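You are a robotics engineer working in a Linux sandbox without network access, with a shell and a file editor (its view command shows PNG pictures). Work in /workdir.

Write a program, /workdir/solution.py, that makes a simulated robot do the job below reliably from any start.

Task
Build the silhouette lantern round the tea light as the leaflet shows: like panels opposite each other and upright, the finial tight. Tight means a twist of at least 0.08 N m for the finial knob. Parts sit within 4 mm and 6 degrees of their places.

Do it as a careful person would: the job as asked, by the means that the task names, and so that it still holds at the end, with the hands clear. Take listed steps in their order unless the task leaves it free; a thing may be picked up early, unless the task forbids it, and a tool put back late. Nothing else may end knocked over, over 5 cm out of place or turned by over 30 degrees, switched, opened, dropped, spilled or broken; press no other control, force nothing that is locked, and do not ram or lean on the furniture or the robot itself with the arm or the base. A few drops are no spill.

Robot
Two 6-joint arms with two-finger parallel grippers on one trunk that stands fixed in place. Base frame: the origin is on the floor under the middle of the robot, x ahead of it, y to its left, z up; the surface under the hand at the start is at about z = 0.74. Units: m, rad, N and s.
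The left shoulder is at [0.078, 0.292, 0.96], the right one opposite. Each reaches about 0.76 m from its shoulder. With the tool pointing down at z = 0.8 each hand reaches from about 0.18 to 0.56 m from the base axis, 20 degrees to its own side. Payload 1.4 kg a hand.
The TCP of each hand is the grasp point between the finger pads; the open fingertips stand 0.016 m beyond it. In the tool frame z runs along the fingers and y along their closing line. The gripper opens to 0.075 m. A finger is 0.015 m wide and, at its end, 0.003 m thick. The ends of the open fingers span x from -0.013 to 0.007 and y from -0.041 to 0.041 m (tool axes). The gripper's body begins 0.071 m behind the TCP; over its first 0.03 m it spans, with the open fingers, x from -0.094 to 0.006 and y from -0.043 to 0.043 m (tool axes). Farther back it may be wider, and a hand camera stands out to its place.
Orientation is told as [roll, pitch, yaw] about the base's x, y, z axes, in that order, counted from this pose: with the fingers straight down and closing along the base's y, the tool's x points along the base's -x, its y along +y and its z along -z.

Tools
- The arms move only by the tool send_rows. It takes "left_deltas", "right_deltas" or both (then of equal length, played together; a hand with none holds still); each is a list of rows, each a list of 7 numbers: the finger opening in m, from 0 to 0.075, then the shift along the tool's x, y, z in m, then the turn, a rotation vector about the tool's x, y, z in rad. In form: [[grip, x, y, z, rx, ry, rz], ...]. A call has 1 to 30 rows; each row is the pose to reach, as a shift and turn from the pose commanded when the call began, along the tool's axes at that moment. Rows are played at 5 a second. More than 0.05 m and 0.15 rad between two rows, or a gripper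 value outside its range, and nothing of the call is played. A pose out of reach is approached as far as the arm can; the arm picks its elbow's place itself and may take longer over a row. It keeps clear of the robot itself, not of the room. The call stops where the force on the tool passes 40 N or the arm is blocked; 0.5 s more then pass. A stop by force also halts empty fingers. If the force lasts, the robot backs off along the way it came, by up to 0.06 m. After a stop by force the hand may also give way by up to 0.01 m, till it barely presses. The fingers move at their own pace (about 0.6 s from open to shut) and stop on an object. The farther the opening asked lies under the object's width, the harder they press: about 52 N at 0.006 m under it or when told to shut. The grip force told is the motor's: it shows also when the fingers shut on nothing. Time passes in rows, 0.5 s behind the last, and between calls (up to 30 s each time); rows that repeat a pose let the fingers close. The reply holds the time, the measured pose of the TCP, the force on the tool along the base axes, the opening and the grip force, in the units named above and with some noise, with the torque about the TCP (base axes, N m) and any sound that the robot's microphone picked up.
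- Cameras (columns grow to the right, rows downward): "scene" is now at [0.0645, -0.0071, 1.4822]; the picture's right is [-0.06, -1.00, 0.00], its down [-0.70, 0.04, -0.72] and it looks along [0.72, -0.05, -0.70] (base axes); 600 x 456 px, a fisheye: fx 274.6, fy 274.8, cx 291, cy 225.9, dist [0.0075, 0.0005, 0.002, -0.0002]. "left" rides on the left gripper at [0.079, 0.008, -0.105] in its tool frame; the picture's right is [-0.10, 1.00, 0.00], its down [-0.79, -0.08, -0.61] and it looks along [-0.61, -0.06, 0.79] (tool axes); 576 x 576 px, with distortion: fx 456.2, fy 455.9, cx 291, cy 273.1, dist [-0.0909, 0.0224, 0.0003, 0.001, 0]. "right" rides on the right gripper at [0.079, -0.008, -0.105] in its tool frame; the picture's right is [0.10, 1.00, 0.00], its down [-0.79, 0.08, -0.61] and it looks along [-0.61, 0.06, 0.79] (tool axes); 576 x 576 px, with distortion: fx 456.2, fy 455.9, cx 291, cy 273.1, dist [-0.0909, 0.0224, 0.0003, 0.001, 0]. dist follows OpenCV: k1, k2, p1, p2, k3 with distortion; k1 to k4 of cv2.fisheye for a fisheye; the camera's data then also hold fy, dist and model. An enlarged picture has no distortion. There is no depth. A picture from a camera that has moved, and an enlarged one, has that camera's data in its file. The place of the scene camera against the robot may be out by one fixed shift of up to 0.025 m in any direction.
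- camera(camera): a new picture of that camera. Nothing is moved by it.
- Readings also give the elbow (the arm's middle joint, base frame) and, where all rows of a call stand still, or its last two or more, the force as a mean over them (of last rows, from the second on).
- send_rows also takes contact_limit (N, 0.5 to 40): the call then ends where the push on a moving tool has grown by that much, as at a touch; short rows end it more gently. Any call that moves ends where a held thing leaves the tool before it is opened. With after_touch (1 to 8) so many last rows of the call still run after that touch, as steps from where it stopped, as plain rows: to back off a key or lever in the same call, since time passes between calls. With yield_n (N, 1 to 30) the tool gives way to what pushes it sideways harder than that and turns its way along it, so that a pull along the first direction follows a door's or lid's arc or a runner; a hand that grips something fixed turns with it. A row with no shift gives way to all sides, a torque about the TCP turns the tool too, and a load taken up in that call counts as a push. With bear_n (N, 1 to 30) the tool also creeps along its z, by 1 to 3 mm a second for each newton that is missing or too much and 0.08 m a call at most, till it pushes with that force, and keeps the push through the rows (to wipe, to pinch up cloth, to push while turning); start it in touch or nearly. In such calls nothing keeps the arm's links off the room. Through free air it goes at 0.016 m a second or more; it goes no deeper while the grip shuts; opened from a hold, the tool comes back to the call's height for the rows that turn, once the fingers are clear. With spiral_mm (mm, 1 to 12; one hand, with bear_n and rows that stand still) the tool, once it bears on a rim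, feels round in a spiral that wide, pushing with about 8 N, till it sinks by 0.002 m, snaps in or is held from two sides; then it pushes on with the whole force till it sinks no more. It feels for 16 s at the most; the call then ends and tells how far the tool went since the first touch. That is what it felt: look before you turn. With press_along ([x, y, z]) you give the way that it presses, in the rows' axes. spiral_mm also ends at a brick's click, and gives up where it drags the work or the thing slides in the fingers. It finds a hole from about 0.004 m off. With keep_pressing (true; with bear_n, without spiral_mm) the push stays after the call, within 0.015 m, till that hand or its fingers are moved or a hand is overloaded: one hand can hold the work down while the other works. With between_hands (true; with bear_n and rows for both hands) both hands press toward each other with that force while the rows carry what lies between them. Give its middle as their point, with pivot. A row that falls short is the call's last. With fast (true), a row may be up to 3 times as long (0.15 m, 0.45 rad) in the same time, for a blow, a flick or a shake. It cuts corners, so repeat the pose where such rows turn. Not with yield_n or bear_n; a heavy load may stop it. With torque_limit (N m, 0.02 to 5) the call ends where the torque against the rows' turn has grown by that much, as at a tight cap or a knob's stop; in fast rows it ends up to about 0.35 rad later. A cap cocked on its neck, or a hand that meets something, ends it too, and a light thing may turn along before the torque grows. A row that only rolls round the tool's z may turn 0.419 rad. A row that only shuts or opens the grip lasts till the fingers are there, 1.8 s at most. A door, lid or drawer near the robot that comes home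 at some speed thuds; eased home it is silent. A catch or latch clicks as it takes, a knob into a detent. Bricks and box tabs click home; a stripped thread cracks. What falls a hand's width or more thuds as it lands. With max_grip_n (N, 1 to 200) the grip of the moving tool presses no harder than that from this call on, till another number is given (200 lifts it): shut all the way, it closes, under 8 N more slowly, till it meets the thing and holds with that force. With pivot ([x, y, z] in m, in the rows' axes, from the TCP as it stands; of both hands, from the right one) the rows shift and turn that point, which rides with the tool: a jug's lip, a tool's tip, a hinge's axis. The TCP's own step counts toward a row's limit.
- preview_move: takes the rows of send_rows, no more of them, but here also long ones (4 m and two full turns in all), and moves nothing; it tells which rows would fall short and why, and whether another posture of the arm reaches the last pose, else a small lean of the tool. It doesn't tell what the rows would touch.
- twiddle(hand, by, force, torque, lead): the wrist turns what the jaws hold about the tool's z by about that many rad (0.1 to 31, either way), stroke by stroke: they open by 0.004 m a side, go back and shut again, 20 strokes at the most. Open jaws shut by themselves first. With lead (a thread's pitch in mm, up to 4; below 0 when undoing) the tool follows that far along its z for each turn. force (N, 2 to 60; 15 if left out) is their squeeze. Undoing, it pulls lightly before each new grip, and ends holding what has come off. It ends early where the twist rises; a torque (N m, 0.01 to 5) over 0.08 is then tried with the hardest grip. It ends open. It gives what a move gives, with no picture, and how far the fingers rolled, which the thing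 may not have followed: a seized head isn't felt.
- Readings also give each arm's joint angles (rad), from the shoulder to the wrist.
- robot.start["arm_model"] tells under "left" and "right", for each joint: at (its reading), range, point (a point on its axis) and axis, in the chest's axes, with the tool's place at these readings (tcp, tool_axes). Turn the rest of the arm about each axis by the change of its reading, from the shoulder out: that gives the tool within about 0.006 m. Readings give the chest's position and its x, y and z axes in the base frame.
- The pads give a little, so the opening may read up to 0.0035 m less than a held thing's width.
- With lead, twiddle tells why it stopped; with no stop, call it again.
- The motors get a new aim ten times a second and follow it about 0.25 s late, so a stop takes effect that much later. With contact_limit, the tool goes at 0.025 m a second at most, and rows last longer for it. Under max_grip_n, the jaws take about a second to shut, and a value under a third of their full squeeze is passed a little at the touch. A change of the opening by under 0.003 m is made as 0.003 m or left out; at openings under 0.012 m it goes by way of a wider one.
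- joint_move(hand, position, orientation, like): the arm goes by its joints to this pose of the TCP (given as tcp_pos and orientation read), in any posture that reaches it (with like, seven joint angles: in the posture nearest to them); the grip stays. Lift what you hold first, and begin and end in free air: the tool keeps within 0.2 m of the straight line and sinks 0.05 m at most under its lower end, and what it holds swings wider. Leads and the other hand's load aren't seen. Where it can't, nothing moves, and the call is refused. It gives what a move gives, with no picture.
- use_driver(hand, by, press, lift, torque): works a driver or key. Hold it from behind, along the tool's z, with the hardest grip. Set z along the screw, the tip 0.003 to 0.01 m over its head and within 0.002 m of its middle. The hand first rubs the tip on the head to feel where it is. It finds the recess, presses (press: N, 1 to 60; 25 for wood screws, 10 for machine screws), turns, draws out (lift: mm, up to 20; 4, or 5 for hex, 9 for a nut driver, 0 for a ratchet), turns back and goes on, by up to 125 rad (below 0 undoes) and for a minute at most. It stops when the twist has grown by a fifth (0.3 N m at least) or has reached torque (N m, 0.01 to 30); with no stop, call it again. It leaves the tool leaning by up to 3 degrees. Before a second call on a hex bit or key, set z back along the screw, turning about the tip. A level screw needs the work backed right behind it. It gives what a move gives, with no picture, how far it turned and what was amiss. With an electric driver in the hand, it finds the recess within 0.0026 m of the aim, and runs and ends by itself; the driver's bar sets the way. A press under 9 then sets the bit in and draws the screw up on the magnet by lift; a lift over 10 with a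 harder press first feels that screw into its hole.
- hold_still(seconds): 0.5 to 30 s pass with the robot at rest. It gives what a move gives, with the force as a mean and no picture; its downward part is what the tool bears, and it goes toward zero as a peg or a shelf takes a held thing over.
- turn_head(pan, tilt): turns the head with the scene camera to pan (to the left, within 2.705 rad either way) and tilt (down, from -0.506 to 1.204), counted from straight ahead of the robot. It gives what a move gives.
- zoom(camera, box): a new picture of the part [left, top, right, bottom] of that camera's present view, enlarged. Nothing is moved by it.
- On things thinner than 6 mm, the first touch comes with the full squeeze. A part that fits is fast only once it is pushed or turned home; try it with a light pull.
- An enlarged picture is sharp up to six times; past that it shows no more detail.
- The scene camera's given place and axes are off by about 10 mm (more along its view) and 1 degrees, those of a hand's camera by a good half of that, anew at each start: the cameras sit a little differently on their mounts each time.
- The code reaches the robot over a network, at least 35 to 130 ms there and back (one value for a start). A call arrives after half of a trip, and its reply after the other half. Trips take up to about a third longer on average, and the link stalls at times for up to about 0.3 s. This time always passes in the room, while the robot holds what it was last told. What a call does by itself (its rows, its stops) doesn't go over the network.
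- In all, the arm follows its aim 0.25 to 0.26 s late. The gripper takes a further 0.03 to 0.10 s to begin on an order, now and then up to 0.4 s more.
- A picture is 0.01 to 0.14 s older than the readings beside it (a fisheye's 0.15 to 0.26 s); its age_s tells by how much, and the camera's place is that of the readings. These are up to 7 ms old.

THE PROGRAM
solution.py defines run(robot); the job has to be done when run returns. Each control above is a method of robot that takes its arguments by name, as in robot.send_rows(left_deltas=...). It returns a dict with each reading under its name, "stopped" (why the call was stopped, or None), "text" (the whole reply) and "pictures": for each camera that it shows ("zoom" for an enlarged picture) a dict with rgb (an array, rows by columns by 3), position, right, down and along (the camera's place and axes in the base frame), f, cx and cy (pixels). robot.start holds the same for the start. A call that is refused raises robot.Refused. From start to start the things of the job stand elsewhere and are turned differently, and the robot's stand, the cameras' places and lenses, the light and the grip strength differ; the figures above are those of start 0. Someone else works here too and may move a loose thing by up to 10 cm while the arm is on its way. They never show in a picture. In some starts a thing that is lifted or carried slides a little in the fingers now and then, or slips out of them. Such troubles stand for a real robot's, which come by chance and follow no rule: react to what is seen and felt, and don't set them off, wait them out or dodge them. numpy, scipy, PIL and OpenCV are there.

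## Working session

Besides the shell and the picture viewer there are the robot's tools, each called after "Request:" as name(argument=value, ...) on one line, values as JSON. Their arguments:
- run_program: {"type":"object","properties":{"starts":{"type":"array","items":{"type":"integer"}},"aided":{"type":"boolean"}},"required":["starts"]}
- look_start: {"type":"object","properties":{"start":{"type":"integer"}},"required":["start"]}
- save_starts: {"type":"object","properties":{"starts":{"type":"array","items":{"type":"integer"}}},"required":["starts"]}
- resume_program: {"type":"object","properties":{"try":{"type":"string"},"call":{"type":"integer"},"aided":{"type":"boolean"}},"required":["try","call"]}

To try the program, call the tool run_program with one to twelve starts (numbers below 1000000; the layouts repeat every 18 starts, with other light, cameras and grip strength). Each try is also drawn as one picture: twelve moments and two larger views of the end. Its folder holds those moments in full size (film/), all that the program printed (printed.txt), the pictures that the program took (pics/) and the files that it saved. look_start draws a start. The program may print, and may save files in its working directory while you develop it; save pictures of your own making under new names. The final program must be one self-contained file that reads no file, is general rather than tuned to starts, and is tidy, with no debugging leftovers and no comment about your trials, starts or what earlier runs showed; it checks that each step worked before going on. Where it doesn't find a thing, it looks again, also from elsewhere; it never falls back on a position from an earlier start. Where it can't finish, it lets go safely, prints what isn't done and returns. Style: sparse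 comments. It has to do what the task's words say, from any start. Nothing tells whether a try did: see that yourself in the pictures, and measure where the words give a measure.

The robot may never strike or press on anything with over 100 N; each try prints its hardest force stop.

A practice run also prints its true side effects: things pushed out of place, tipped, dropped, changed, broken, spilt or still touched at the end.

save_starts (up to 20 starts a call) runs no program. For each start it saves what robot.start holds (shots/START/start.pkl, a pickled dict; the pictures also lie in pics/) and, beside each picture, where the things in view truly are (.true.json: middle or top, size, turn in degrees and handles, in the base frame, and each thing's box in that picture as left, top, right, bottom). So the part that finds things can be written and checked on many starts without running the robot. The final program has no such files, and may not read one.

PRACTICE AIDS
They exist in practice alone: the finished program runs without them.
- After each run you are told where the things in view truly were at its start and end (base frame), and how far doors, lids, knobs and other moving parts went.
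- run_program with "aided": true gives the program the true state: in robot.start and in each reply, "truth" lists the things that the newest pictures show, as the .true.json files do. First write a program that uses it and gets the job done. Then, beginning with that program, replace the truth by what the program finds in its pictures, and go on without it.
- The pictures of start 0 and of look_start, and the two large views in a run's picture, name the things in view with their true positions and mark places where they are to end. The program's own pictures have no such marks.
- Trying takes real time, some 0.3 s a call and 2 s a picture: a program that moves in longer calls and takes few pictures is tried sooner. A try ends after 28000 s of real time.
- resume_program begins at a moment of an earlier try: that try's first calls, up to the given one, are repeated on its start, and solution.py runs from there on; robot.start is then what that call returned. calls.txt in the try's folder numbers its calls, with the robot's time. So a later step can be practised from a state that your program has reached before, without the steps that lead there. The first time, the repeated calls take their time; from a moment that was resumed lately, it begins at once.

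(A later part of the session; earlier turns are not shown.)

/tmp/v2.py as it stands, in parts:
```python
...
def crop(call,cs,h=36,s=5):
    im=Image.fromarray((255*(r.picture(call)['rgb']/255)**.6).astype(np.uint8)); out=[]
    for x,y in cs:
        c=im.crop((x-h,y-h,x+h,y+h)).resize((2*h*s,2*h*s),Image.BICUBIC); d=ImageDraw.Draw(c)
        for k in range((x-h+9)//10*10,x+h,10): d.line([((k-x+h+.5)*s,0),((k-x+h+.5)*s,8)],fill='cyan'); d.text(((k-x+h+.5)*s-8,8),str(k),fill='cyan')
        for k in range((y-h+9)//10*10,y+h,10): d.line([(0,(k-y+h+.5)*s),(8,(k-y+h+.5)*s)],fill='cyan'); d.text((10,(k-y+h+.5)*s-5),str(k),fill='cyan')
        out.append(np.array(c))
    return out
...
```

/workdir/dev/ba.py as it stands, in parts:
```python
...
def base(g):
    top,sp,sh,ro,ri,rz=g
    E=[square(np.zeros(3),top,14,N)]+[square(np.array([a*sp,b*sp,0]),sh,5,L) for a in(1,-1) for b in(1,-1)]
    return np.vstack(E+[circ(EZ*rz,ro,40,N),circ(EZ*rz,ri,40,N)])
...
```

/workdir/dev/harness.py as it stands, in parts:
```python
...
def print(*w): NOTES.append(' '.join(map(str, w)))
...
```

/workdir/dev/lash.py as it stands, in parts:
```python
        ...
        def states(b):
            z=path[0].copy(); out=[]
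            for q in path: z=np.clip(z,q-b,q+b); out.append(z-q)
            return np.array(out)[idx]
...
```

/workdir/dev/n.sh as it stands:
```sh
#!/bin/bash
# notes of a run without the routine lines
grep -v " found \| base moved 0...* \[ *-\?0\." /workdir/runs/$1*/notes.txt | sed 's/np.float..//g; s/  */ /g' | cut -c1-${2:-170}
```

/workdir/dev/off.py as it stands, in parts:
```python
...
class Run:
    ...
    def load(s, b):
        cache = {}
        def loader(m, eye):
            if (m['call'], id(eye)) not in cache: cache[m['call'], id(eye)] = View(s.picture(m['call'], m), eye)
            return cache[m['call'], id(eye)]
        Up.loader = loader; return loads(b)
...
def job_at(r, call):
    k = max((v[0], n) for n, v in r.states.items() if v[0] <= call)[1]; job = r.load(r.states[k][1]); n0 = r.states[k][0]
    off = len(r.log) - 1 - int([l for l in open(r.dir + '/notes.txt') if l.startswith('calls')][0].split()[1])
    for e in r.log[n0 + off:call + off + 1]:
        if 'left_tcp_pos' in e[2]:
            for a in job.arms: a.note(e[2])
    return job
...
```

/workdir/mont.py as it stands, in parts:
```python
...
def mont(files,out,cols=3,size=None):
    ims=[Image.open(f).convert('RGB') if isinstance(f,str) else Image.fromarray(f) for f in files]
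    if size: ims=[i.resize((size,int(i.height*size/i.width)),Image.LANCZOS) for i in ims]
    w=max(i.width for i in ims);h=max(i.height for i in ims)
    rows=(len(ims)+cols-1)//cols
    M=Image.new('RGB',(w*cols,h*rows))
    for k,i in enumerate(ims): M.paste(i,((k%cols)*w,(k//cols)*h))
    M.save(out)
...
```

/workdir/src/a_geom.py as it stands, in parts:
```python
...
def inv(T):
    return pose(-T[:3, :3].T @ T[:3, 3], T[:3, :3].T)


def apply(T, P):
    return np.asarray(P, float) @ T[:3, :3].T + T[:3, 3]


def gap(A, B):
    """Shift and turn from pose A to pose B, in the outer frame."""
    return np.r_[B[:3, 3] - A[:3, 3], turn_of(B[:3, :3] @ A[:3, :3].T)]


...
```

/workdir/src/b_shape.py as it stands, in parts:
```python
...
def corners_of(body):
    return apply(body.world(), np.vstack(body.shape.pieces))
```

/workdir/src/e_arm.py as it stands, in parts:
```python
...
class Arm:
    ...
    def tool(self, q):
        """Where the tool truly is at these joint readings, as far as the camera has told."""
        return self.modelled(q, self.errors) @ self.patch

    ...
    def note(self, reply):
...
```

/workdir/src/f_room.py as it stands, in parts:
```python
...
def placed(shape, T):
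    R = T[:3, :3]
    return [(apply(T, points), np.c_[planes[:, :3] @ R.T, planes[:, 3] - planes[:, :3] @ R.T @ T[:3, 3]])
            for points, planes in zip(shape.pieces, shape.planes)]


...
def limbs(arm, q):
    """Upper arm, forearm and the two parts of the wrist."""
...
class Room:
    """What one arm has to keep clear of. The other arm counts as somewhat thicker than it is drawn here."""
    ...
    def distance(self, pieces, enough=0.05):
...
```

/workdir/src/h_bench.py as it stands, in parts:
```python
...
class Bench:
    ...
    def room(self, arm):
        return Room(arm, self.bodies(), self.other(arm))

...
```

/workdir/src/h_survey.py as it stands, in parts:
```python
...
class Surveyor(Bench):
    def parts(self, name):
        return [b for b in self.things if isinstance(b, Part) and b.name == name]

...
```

View /tmp/a.png

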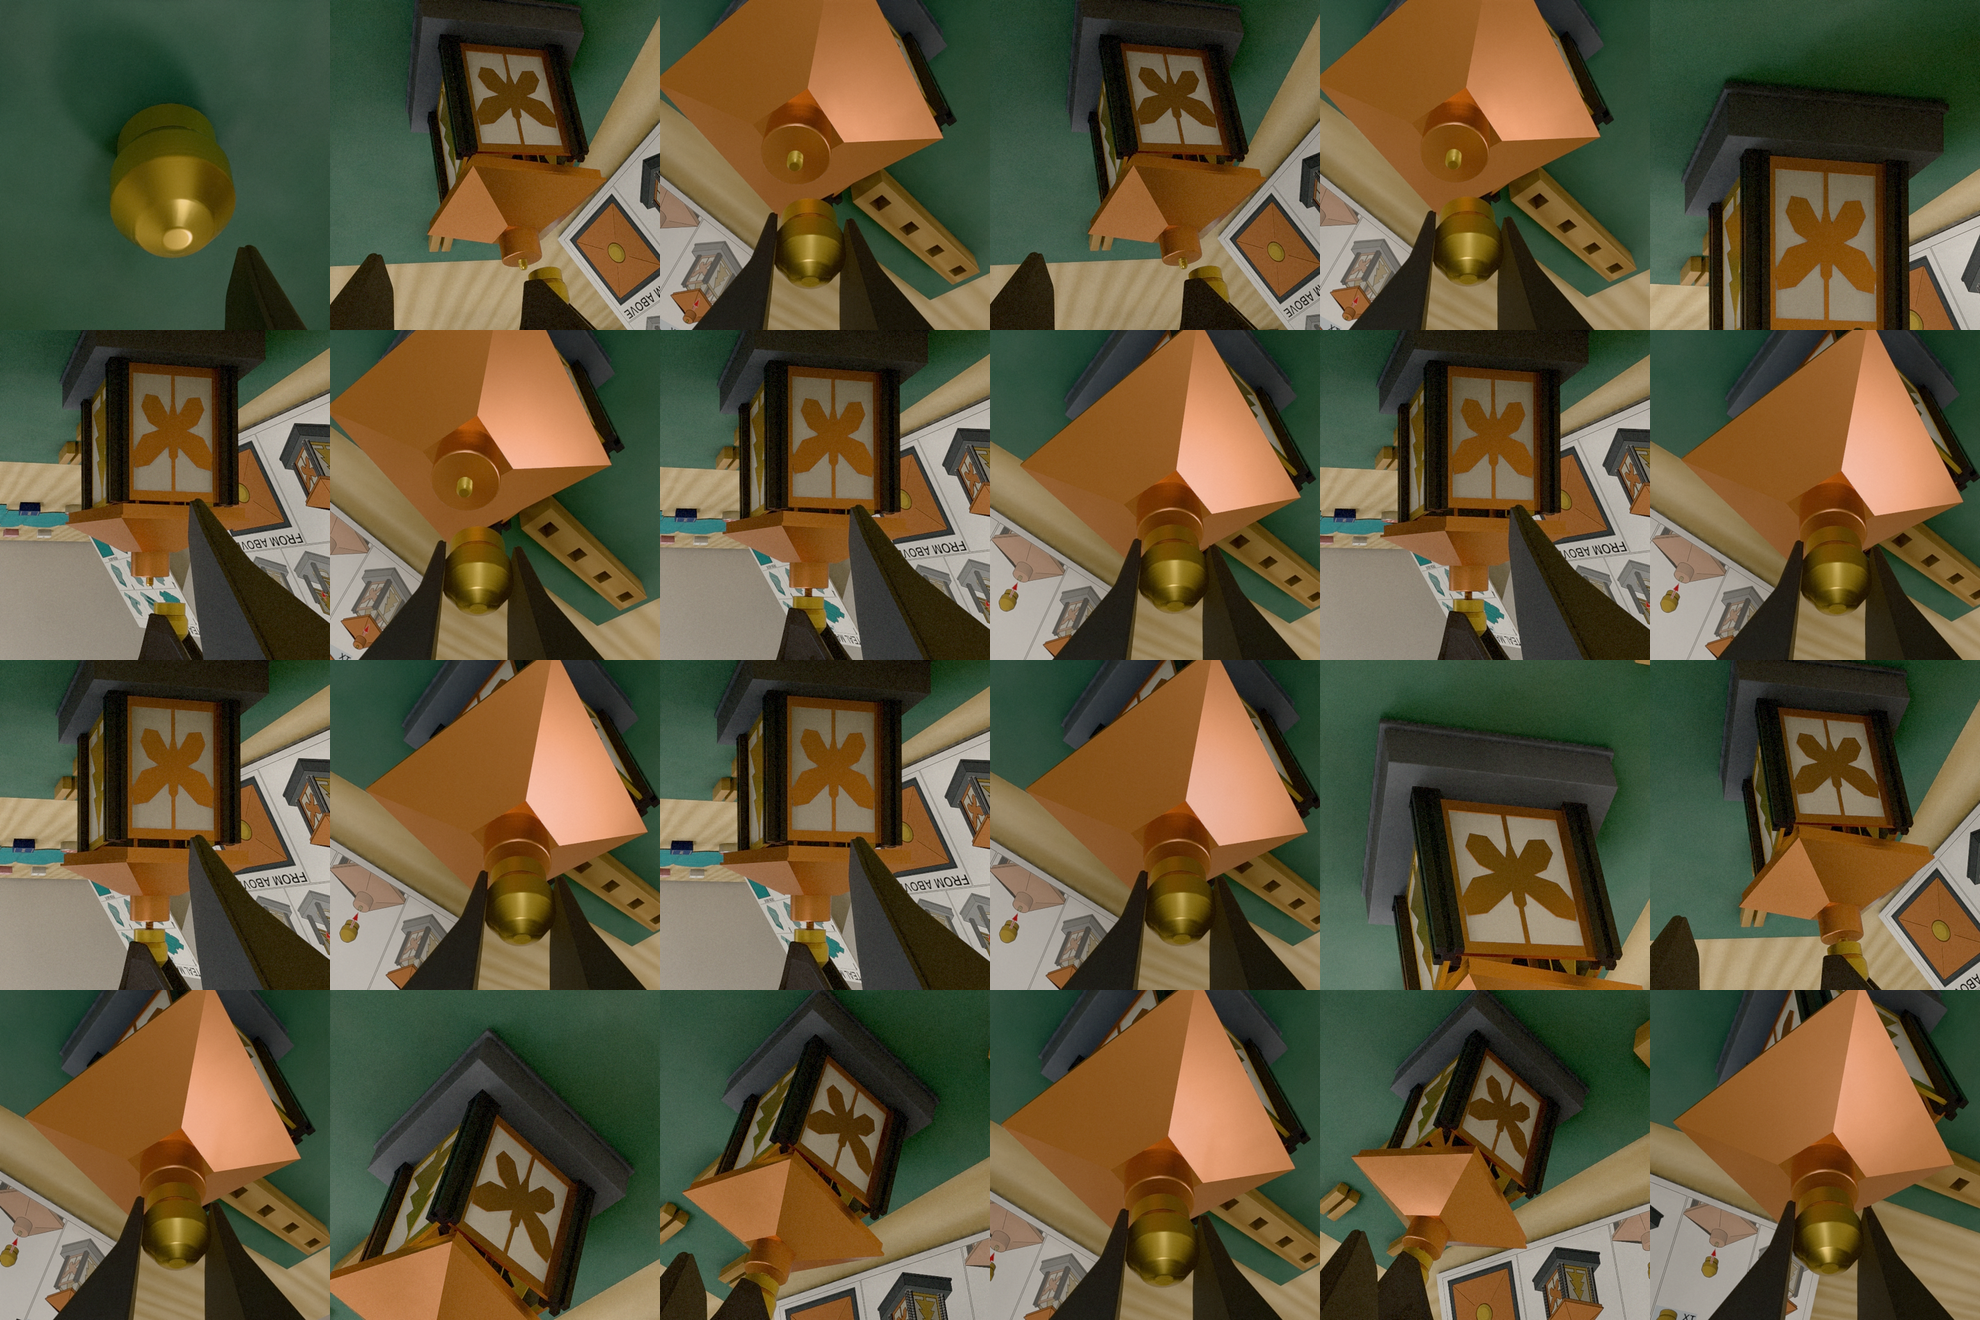

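```bash
cd /workdir && dev/n.sh 032_start87 200 | awk '$1>=595 && $1<=830' | grep -v "slid?" | cut -c1-130; cat > /tmp/v.py <<'EOF'
from dev.off import *
r=Run('032_start87')
fs=sorted(glob.glob(r.dir+'/pano*.png'),key=lambda f:int(f.split('pano')[1][:-4])); fs=[f for f in fs if int(f.split('pano')[1][:-4])>600]; print([f[-7:-4] for f in fs])
mont([np.array(Image.open(f).crop((600,150,1400,750))) for f in fs[:9]],'/tmp/a.png',3,600)
EOF
PYTHONPATH=/workdir python3 /tmp/v.py
```

```text
 597 f282 line up [-0.63 -0.87 -0.04] [0.2 2.1 4.6] 0.7
 601 f285 roof round [ 0.3 0.4 0. 10.1 -1.7 -1.3]
 606 f288 confirm roof 0.69 [ 0.4 0. 0. 9.7 -0.9 -2.2]
 610 f289 spot finial 0.79 [-1.3 -0.3 -0.7 2.2 3.2 -0. ]
 615 f289 take left 20.0 [-0.1 1.2 -1.8 2.4 -3.6 -1.4] 0.0248
 616 f289 TROUBLE the finial has slipped out of the fingers
 642 f289 tumbled finial 0.57 [380.1 112.9 764.6] 0.81
 649 f291 examined finial [(0.3), (0.81)] [ -6.9 159. -15.1] -0.033
 652 f292 spot finial 0.78 [-1. 0.5 -0.5 11.8 -4.4 -0.8]
 659 f292 take left 0.0 [ 0.7 -0.5 1.4 3.2 -1.8 -0.2] 0.0246
 660 f292 DROPPED finial 8 9
 662 f292 TROUBLE the finial has slipped out of the fingers
 686 f292 tumbled finial 0.57 [380.1 113. 764.7] 0.79
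 693 f294 examined finial [(0.27), (0.81)] [ -6.7 159.2 -15. ] -0.0349
 696 f295 spot finial 0.79 [-1.2 0.2 -1.5 6. -3.9 0.9]
 704 f295 take left 0.0 [ 1.6 -4.3 2.5 9.3 -0.2 -8.2] 0.0248
 706 f296 spot finial 0.7 [-0. 1.3 -0.5 2.9 19.6 0.1]
 706 f296 meeting inf None
 706 f296 set down 11.98 [378.8 103.5 762. ] [-0.89 0.45 0. ]
 707 f296 TROUBLE the finial has slipped out of the fingers
 733 f296 tumbled finial 0.61 [375.2 94.6 761. ] 0.84
 740 f298 examined finial [(0.35), (0.82)] [-14.2 139.1 -18. ] 0.19
 743 f299 spot finial 0.8 [-2.9 1.4 -0.2 -2.1 5.1 0.7]
 749 f299 take left 0.0 [-1.3 -1.3 -1.3 1.1 -1.4 3. ] 0.025
 751 f300 spot finial 0.8 [ -0.1 1.1 3.5 237.7 24.8 2.5]
 751 f300 meeting inf None
 751 f300 set down 5.08 [259.6 -12. 753.6] [-0.15 -0.38 0.91]
 757 f300 TROUBLE the finial is to be taken anew
 778 f302 examined finial [(0.84), (0.78)] [-117.8 58.2 -26.5] 1.0
 781 f303 spot finial 0.86 [ 1.5 2.4 1.3 3.4 -1.8 0. ]
 787 f303 take right 10.0 [ -4.8 15.1 0.4 -14.8 -2.9 -18.7] 0.0436
 789 f303 TROUBLE the fingers don't get hold of the finial
 815 f305 examined finial [(0.82), (0.76)] [-105.6 56. -26.6] 1.0
 818 f306 spot finial 0.84 [ 2.5 2.2 1.1 0.3 -4.5 0. ]
 826 f306 take right 10.0 [ -4.7 6.6 0.4 -6.6 -6.7 -17.2] 0.025
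 830 f307 watch 78 0.79 0.93
['631', '642', '675', '686', '722', '733', '769', '806', '897', '926', '955']
```

View /tmp/a.png

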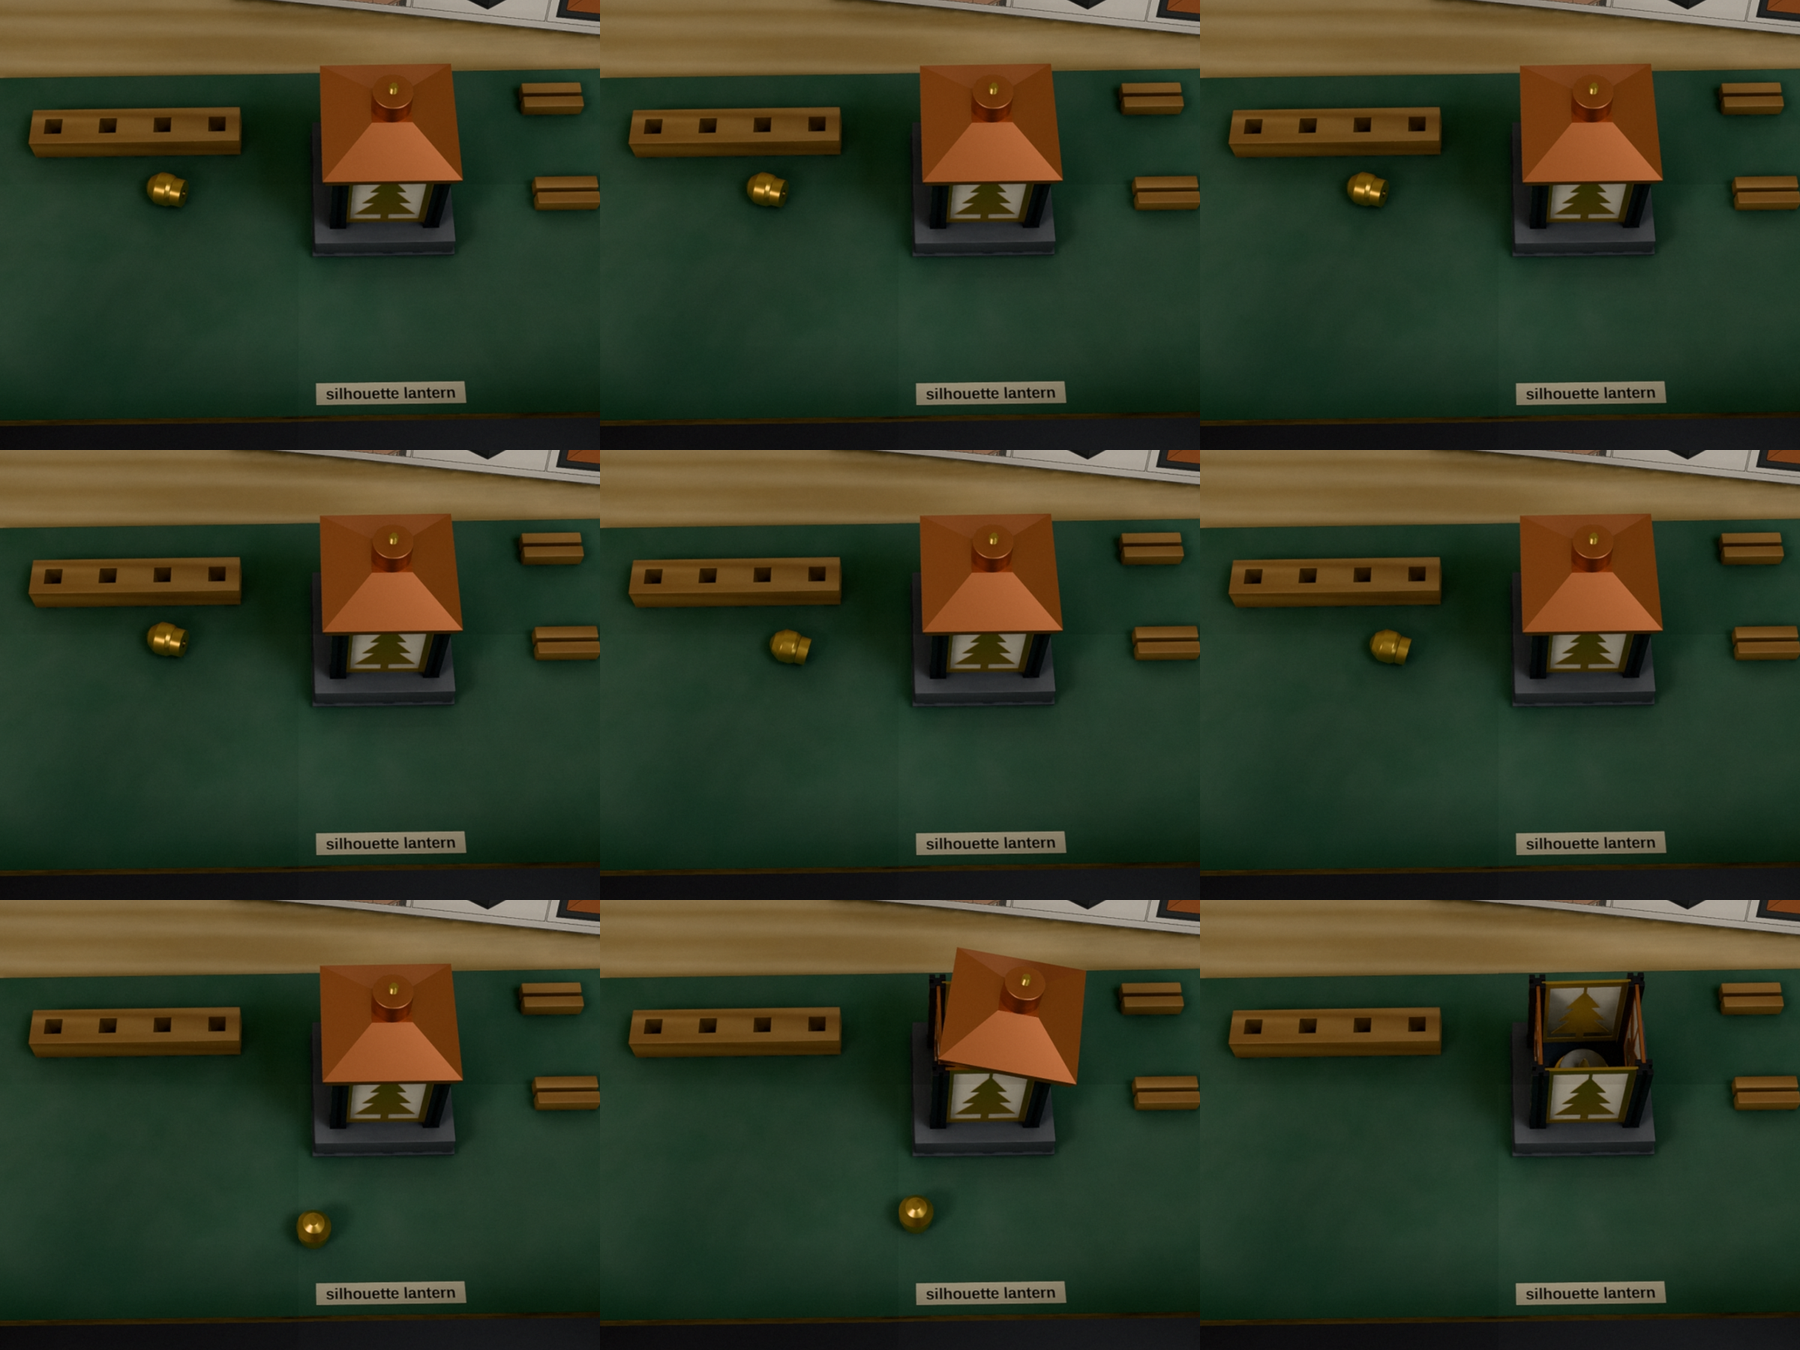

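```bash
cd /workdir && cat > /tmp/v.py <<'EOF'
from dev.off import *
r=Run('032_start87')
print({k:v[0] for k,v in r.states.items()})
job=job_at(r,780); arm=job.arms[1]
job2=r.load(r.states['r789'][1]); 
roof,=job.parts('roof')
for call in list(range(779,790))+list(range(816,828)):
    j=job2; a=j.arms[1]; e=r.log[call]
    if 'right_tcp_pos' not in e[2]: continue
    a.note(e[2]); room=Room(a,j.parts('roof'))
    T=a.tool(a.q)
    print(call,e[0],(gap(j.base.T,T)[:3]*1000).round(),'grip',[round(room.distance([p])*1000) for p in placed(a.hand.shape,T)],'limbs',[round(room.distance([p])*1000) for p in limbs(a,a.q)],e[2]['right_wrist_force'],a.q.round(2))
print(T[:3,:3].round(2)); print(apply(inv(T),corners_of(j.parts('roof')[0])[8:16])*1000)
EOF
PYTHONPATH=/workdir python3 /tmp/v.py; ls runs/032_start87/film
```

```text
{'0': 62, 'drops': 0, 'r74': 74, '0+': 90, 'r129': 129, '0++': 141, '1': 179, '2': 238, '3': 271, '4': 314, '5': 347, '6': 396, 'r408': 408, '6+': 423, '7': 477, '8': 529, '9': 569, '10': 606, 'r616': 616, '10+': 631, 'r662': 662, '10++': 675, 'r707': 707, '10+++': 722, 'r757': 757, '10++++': 769, 'r789': 789, '10+++++': 806, 'r883': 883, '10++++++': 897, 'r913': 913, '10+++++++': 926, 'r942': 942, '10++++++++': 955}
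779 send_rows [-127.    9.  130.] grip [50, 50, 50, 50, 50, 50, 50, 50, 50, 50] limbs [50, 50, 50, 50] [2.5, 2.4, -0.4] [ 0.99  0.06  2.08  0.75  1.6  -0.65]
780 send_rows [-104.   42.   40.] grip [21, 50, 50, 50, 50, 50, 50, 22, 9, 7] limbs [50, 50, 50, 50] [-3.9, -3.2, 1.0] [ 0.91  0.49  1.9   0.65  1.5  -0.41]
782 send_rows [-108.   45.   44.] grip [24, 50, 50, 50, 50, 50, 50, 25, 13, 12] limbs [50, 50, 50, 50] [0.8, 0.3, -2.3] [ 0.92  0.48  1.9   0.65  1.49 -0.4 ]
783 send_rows [-105.   46.   46.] grip [26, 50, 50, 50, 50, 50, 50, 22, 13, 12] limbs [50, 50, 50, 50] [0.5, -1.4, -2.8] [ 0.92  0.48  1.89  0.66  1.51 -0.39]
784 send_rows [-109.   45.   45.] grip [25, 50, 50, 50, 50, 50, 50, 24, 15, 13] limbs [50, 50, 50, 50] [3.5, 3.3, -1.4] [ 0.92  0.47  1.9   0.66  1.49 -0.39]
785 send_rows [-110.   42.   -5.] grip [11, 28, 50, 50, 50, 50, 50, 50, 37, 11] limbs [50, 50, 36, 31] [1.2, 0.1, 0.5] [ 0.93  0.59  1.95  0.51  1.51 -0.39]
786 send_rows [-108.   50.   -0.] grip [11, 28, 50, 50, 50, 50, 50, 50, 32, 9] limbs [50, 50, 40, 37] [0.5, -1.0, -3.2] [ 0.93  0.58  1.94  0.5   1.49 -0.39]
787 send_rows [-107.   48.    1.] grip [11, 28, 50, 50, 50, 50, 50, 50, 29, 8] limbs [50, 50, 41, 39] [4.0, 3.6, -2.8] [ 0.93  0.58  1.94  0.5   1.51 -0.39]
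788 send_rows [-108.   48.    1.] grip [11, 28, 50, 50, 50, 50, 50, 50, 29, 9] limbs [50, 50, 41, 39] [4.2, 3.9, -2.5] [ 0.93  0.58  1.94  0.5   1.5  -0.39]
789 send_rows [-98.  42.  47.] grip [27, 50, 50, 50, 50, 50, 50, 16, 6, 6] limbs [50, 50, 50, 50] [0.3, 0.0, -2.2] [ 0.9   0.47  1.89  0.65  1.5  -0.4 ]
816 send_rows [-122.   12.  136.] grip [50, 50, 50, 50, 50, 50, 50, 48, 50, 50] limbs [50, 50, 50, 50] [2.7, 2.0, 1.7] [ 0.98  0.07  2.05  0.75  1.6  -0.62]
817 send_rows [-92.  41.  43.] grip [17, 50, 50, 50, 50, 50, 50, 22, 2, -5] limbs [50, 50, 50, 50] [-3.6, -3.0, 0.5] [ 0.89  0.49  1.87  0.68  1.45 -0.69]
819 send_rows [-99.  47.  46.] grip [23, 50, 50, 50, 50, 50, 50, 23, 9, 1] limbs [50, 50, 50, 50] [0.3, -0.3, -2.9] [ 0.91  0.49  1.86  0.7   1.45 -0.67]
820 send_rows [-99.  47.  47.] grip [24, 50, 50, 50, 50, 50, 50, 23, 9, 2] limbs [50, 50, 50, 50] [3.0, 2.8, -1.4] [ 0.92  0.49  1.87  0.69  1.45 -0.66]
821 send_rows [-99.  50.  47.] grip [24, 50, 50, 50, 50, 50, 50, 23, 9, 2] limbs [50, 50, 50, 50] [0.7, -0.6, -0.4] [ 0.92  0.49  1.86  0.69  1.45 -0.66]
822 send_rows [-101.   49.    2.] grip [6, 23, 41, 33, 50, 50, 50, 50, 37, 7] limbs [50, 50, 43, 35] [0.9, -0.3, 2.3] [ 0.92  0.59  1.91  0.55  1.46 -0.65]
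823 send_rows [-102.   51.    3.] grip [7, 24, 42, 34, 50, 50, 50, 50, 36, 7] limbs [50, 50, 43, 37] [4.0, 3.7, -1.7] [ 0.93  0.59  1.92  0.54  1.45 -0.65]
824 send_rows [-101.   50.    1.] grip [7, 24, 42, 34, 50, 50, 50, 50, 37, 7] limbs [50, 50, 42, 35] [0.4, -0.4, 2.9] [ 0.93  0.59  1.92  0.54  1.46 -0.65]
825 send_rows [-102.   49.    0.] grip [7, 24, 43, 34, 50, 50, 50, 50, 38, 14] limbs [50, 50, 41, 35] [1.0, 0.0, 5.2] [ 0.93  0.59  1.92  0.54  1.46 -0.65]
826 send_rows [-102.   49.    0.] grip [7, 24, 43, 34, 50, 50, 50, 50, 38, 14] limbs [50, 50, 41, 35] [1.4, 0.4, 3.9] [ 0.93  0.59  1.92  0.54  1.46 -0.65]
827 send_rows [-97.  42.  48.] grip [24, 50, 50, 50, 50, 50, 50, 28, 16, 9] limbs [50, 50, 50, 50] [-0.8, 0.0, -3.4] [ 0.9   0.48  1.87  0.71  1.46 -0.67]
[[-0.03 -1.    0.  ]
 [-0.99  0.03  0.17]
 [-0.17  0.   -0.99]]
[[ -14.17  -48.79  -38.53]
 [ -14.49  -48.79  -40.5 ]
 [ -17.02 -144.75  -38.36]
 [ -17.33 -144.74  -40.33]
 [  80.61  -51.63  -53.51]
 [  80.3   -51.63  -55.49]
 [  77.76 -147.59  -53.34]
 [  77.45 -147.58  -55.31]]
00_0s.png
01_90s.png
02_160s.png
03_265s.png
04_407s.png
05_624s.png
06_832s.png
07_1079s.png
08_1196s.png
09_1330s.png
10_1570s.png
11_1737s.png
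```

```bash
cd /workdir && ls && wc -l src/*.py && tar czf bak/v6_pre.tgz src dev && ls bak
```

```text
__pycache__
bak
build.sh
dev
mont.py
pics
runs
shots
solution.py
src
start0
    99 src/a_geom.py
    74 src/b_shape.py
   238 src/c_vision.py
   121 src/d_models.py
   256 src/e_arm.py
   139 src/f_room.py
   140 src/g_parts.py
   277 src/h_bench.py
   253 src/h_survey.py
   183 src/h_tumble.py
   168 src/i_carry.py
   353 src/i_fit.py
    89 src/j_run.py
  2390 total
v1.tgz
v2.tgz
v3.tgz
v4.tgz
v5.tgz
v6_pre.tgz
```

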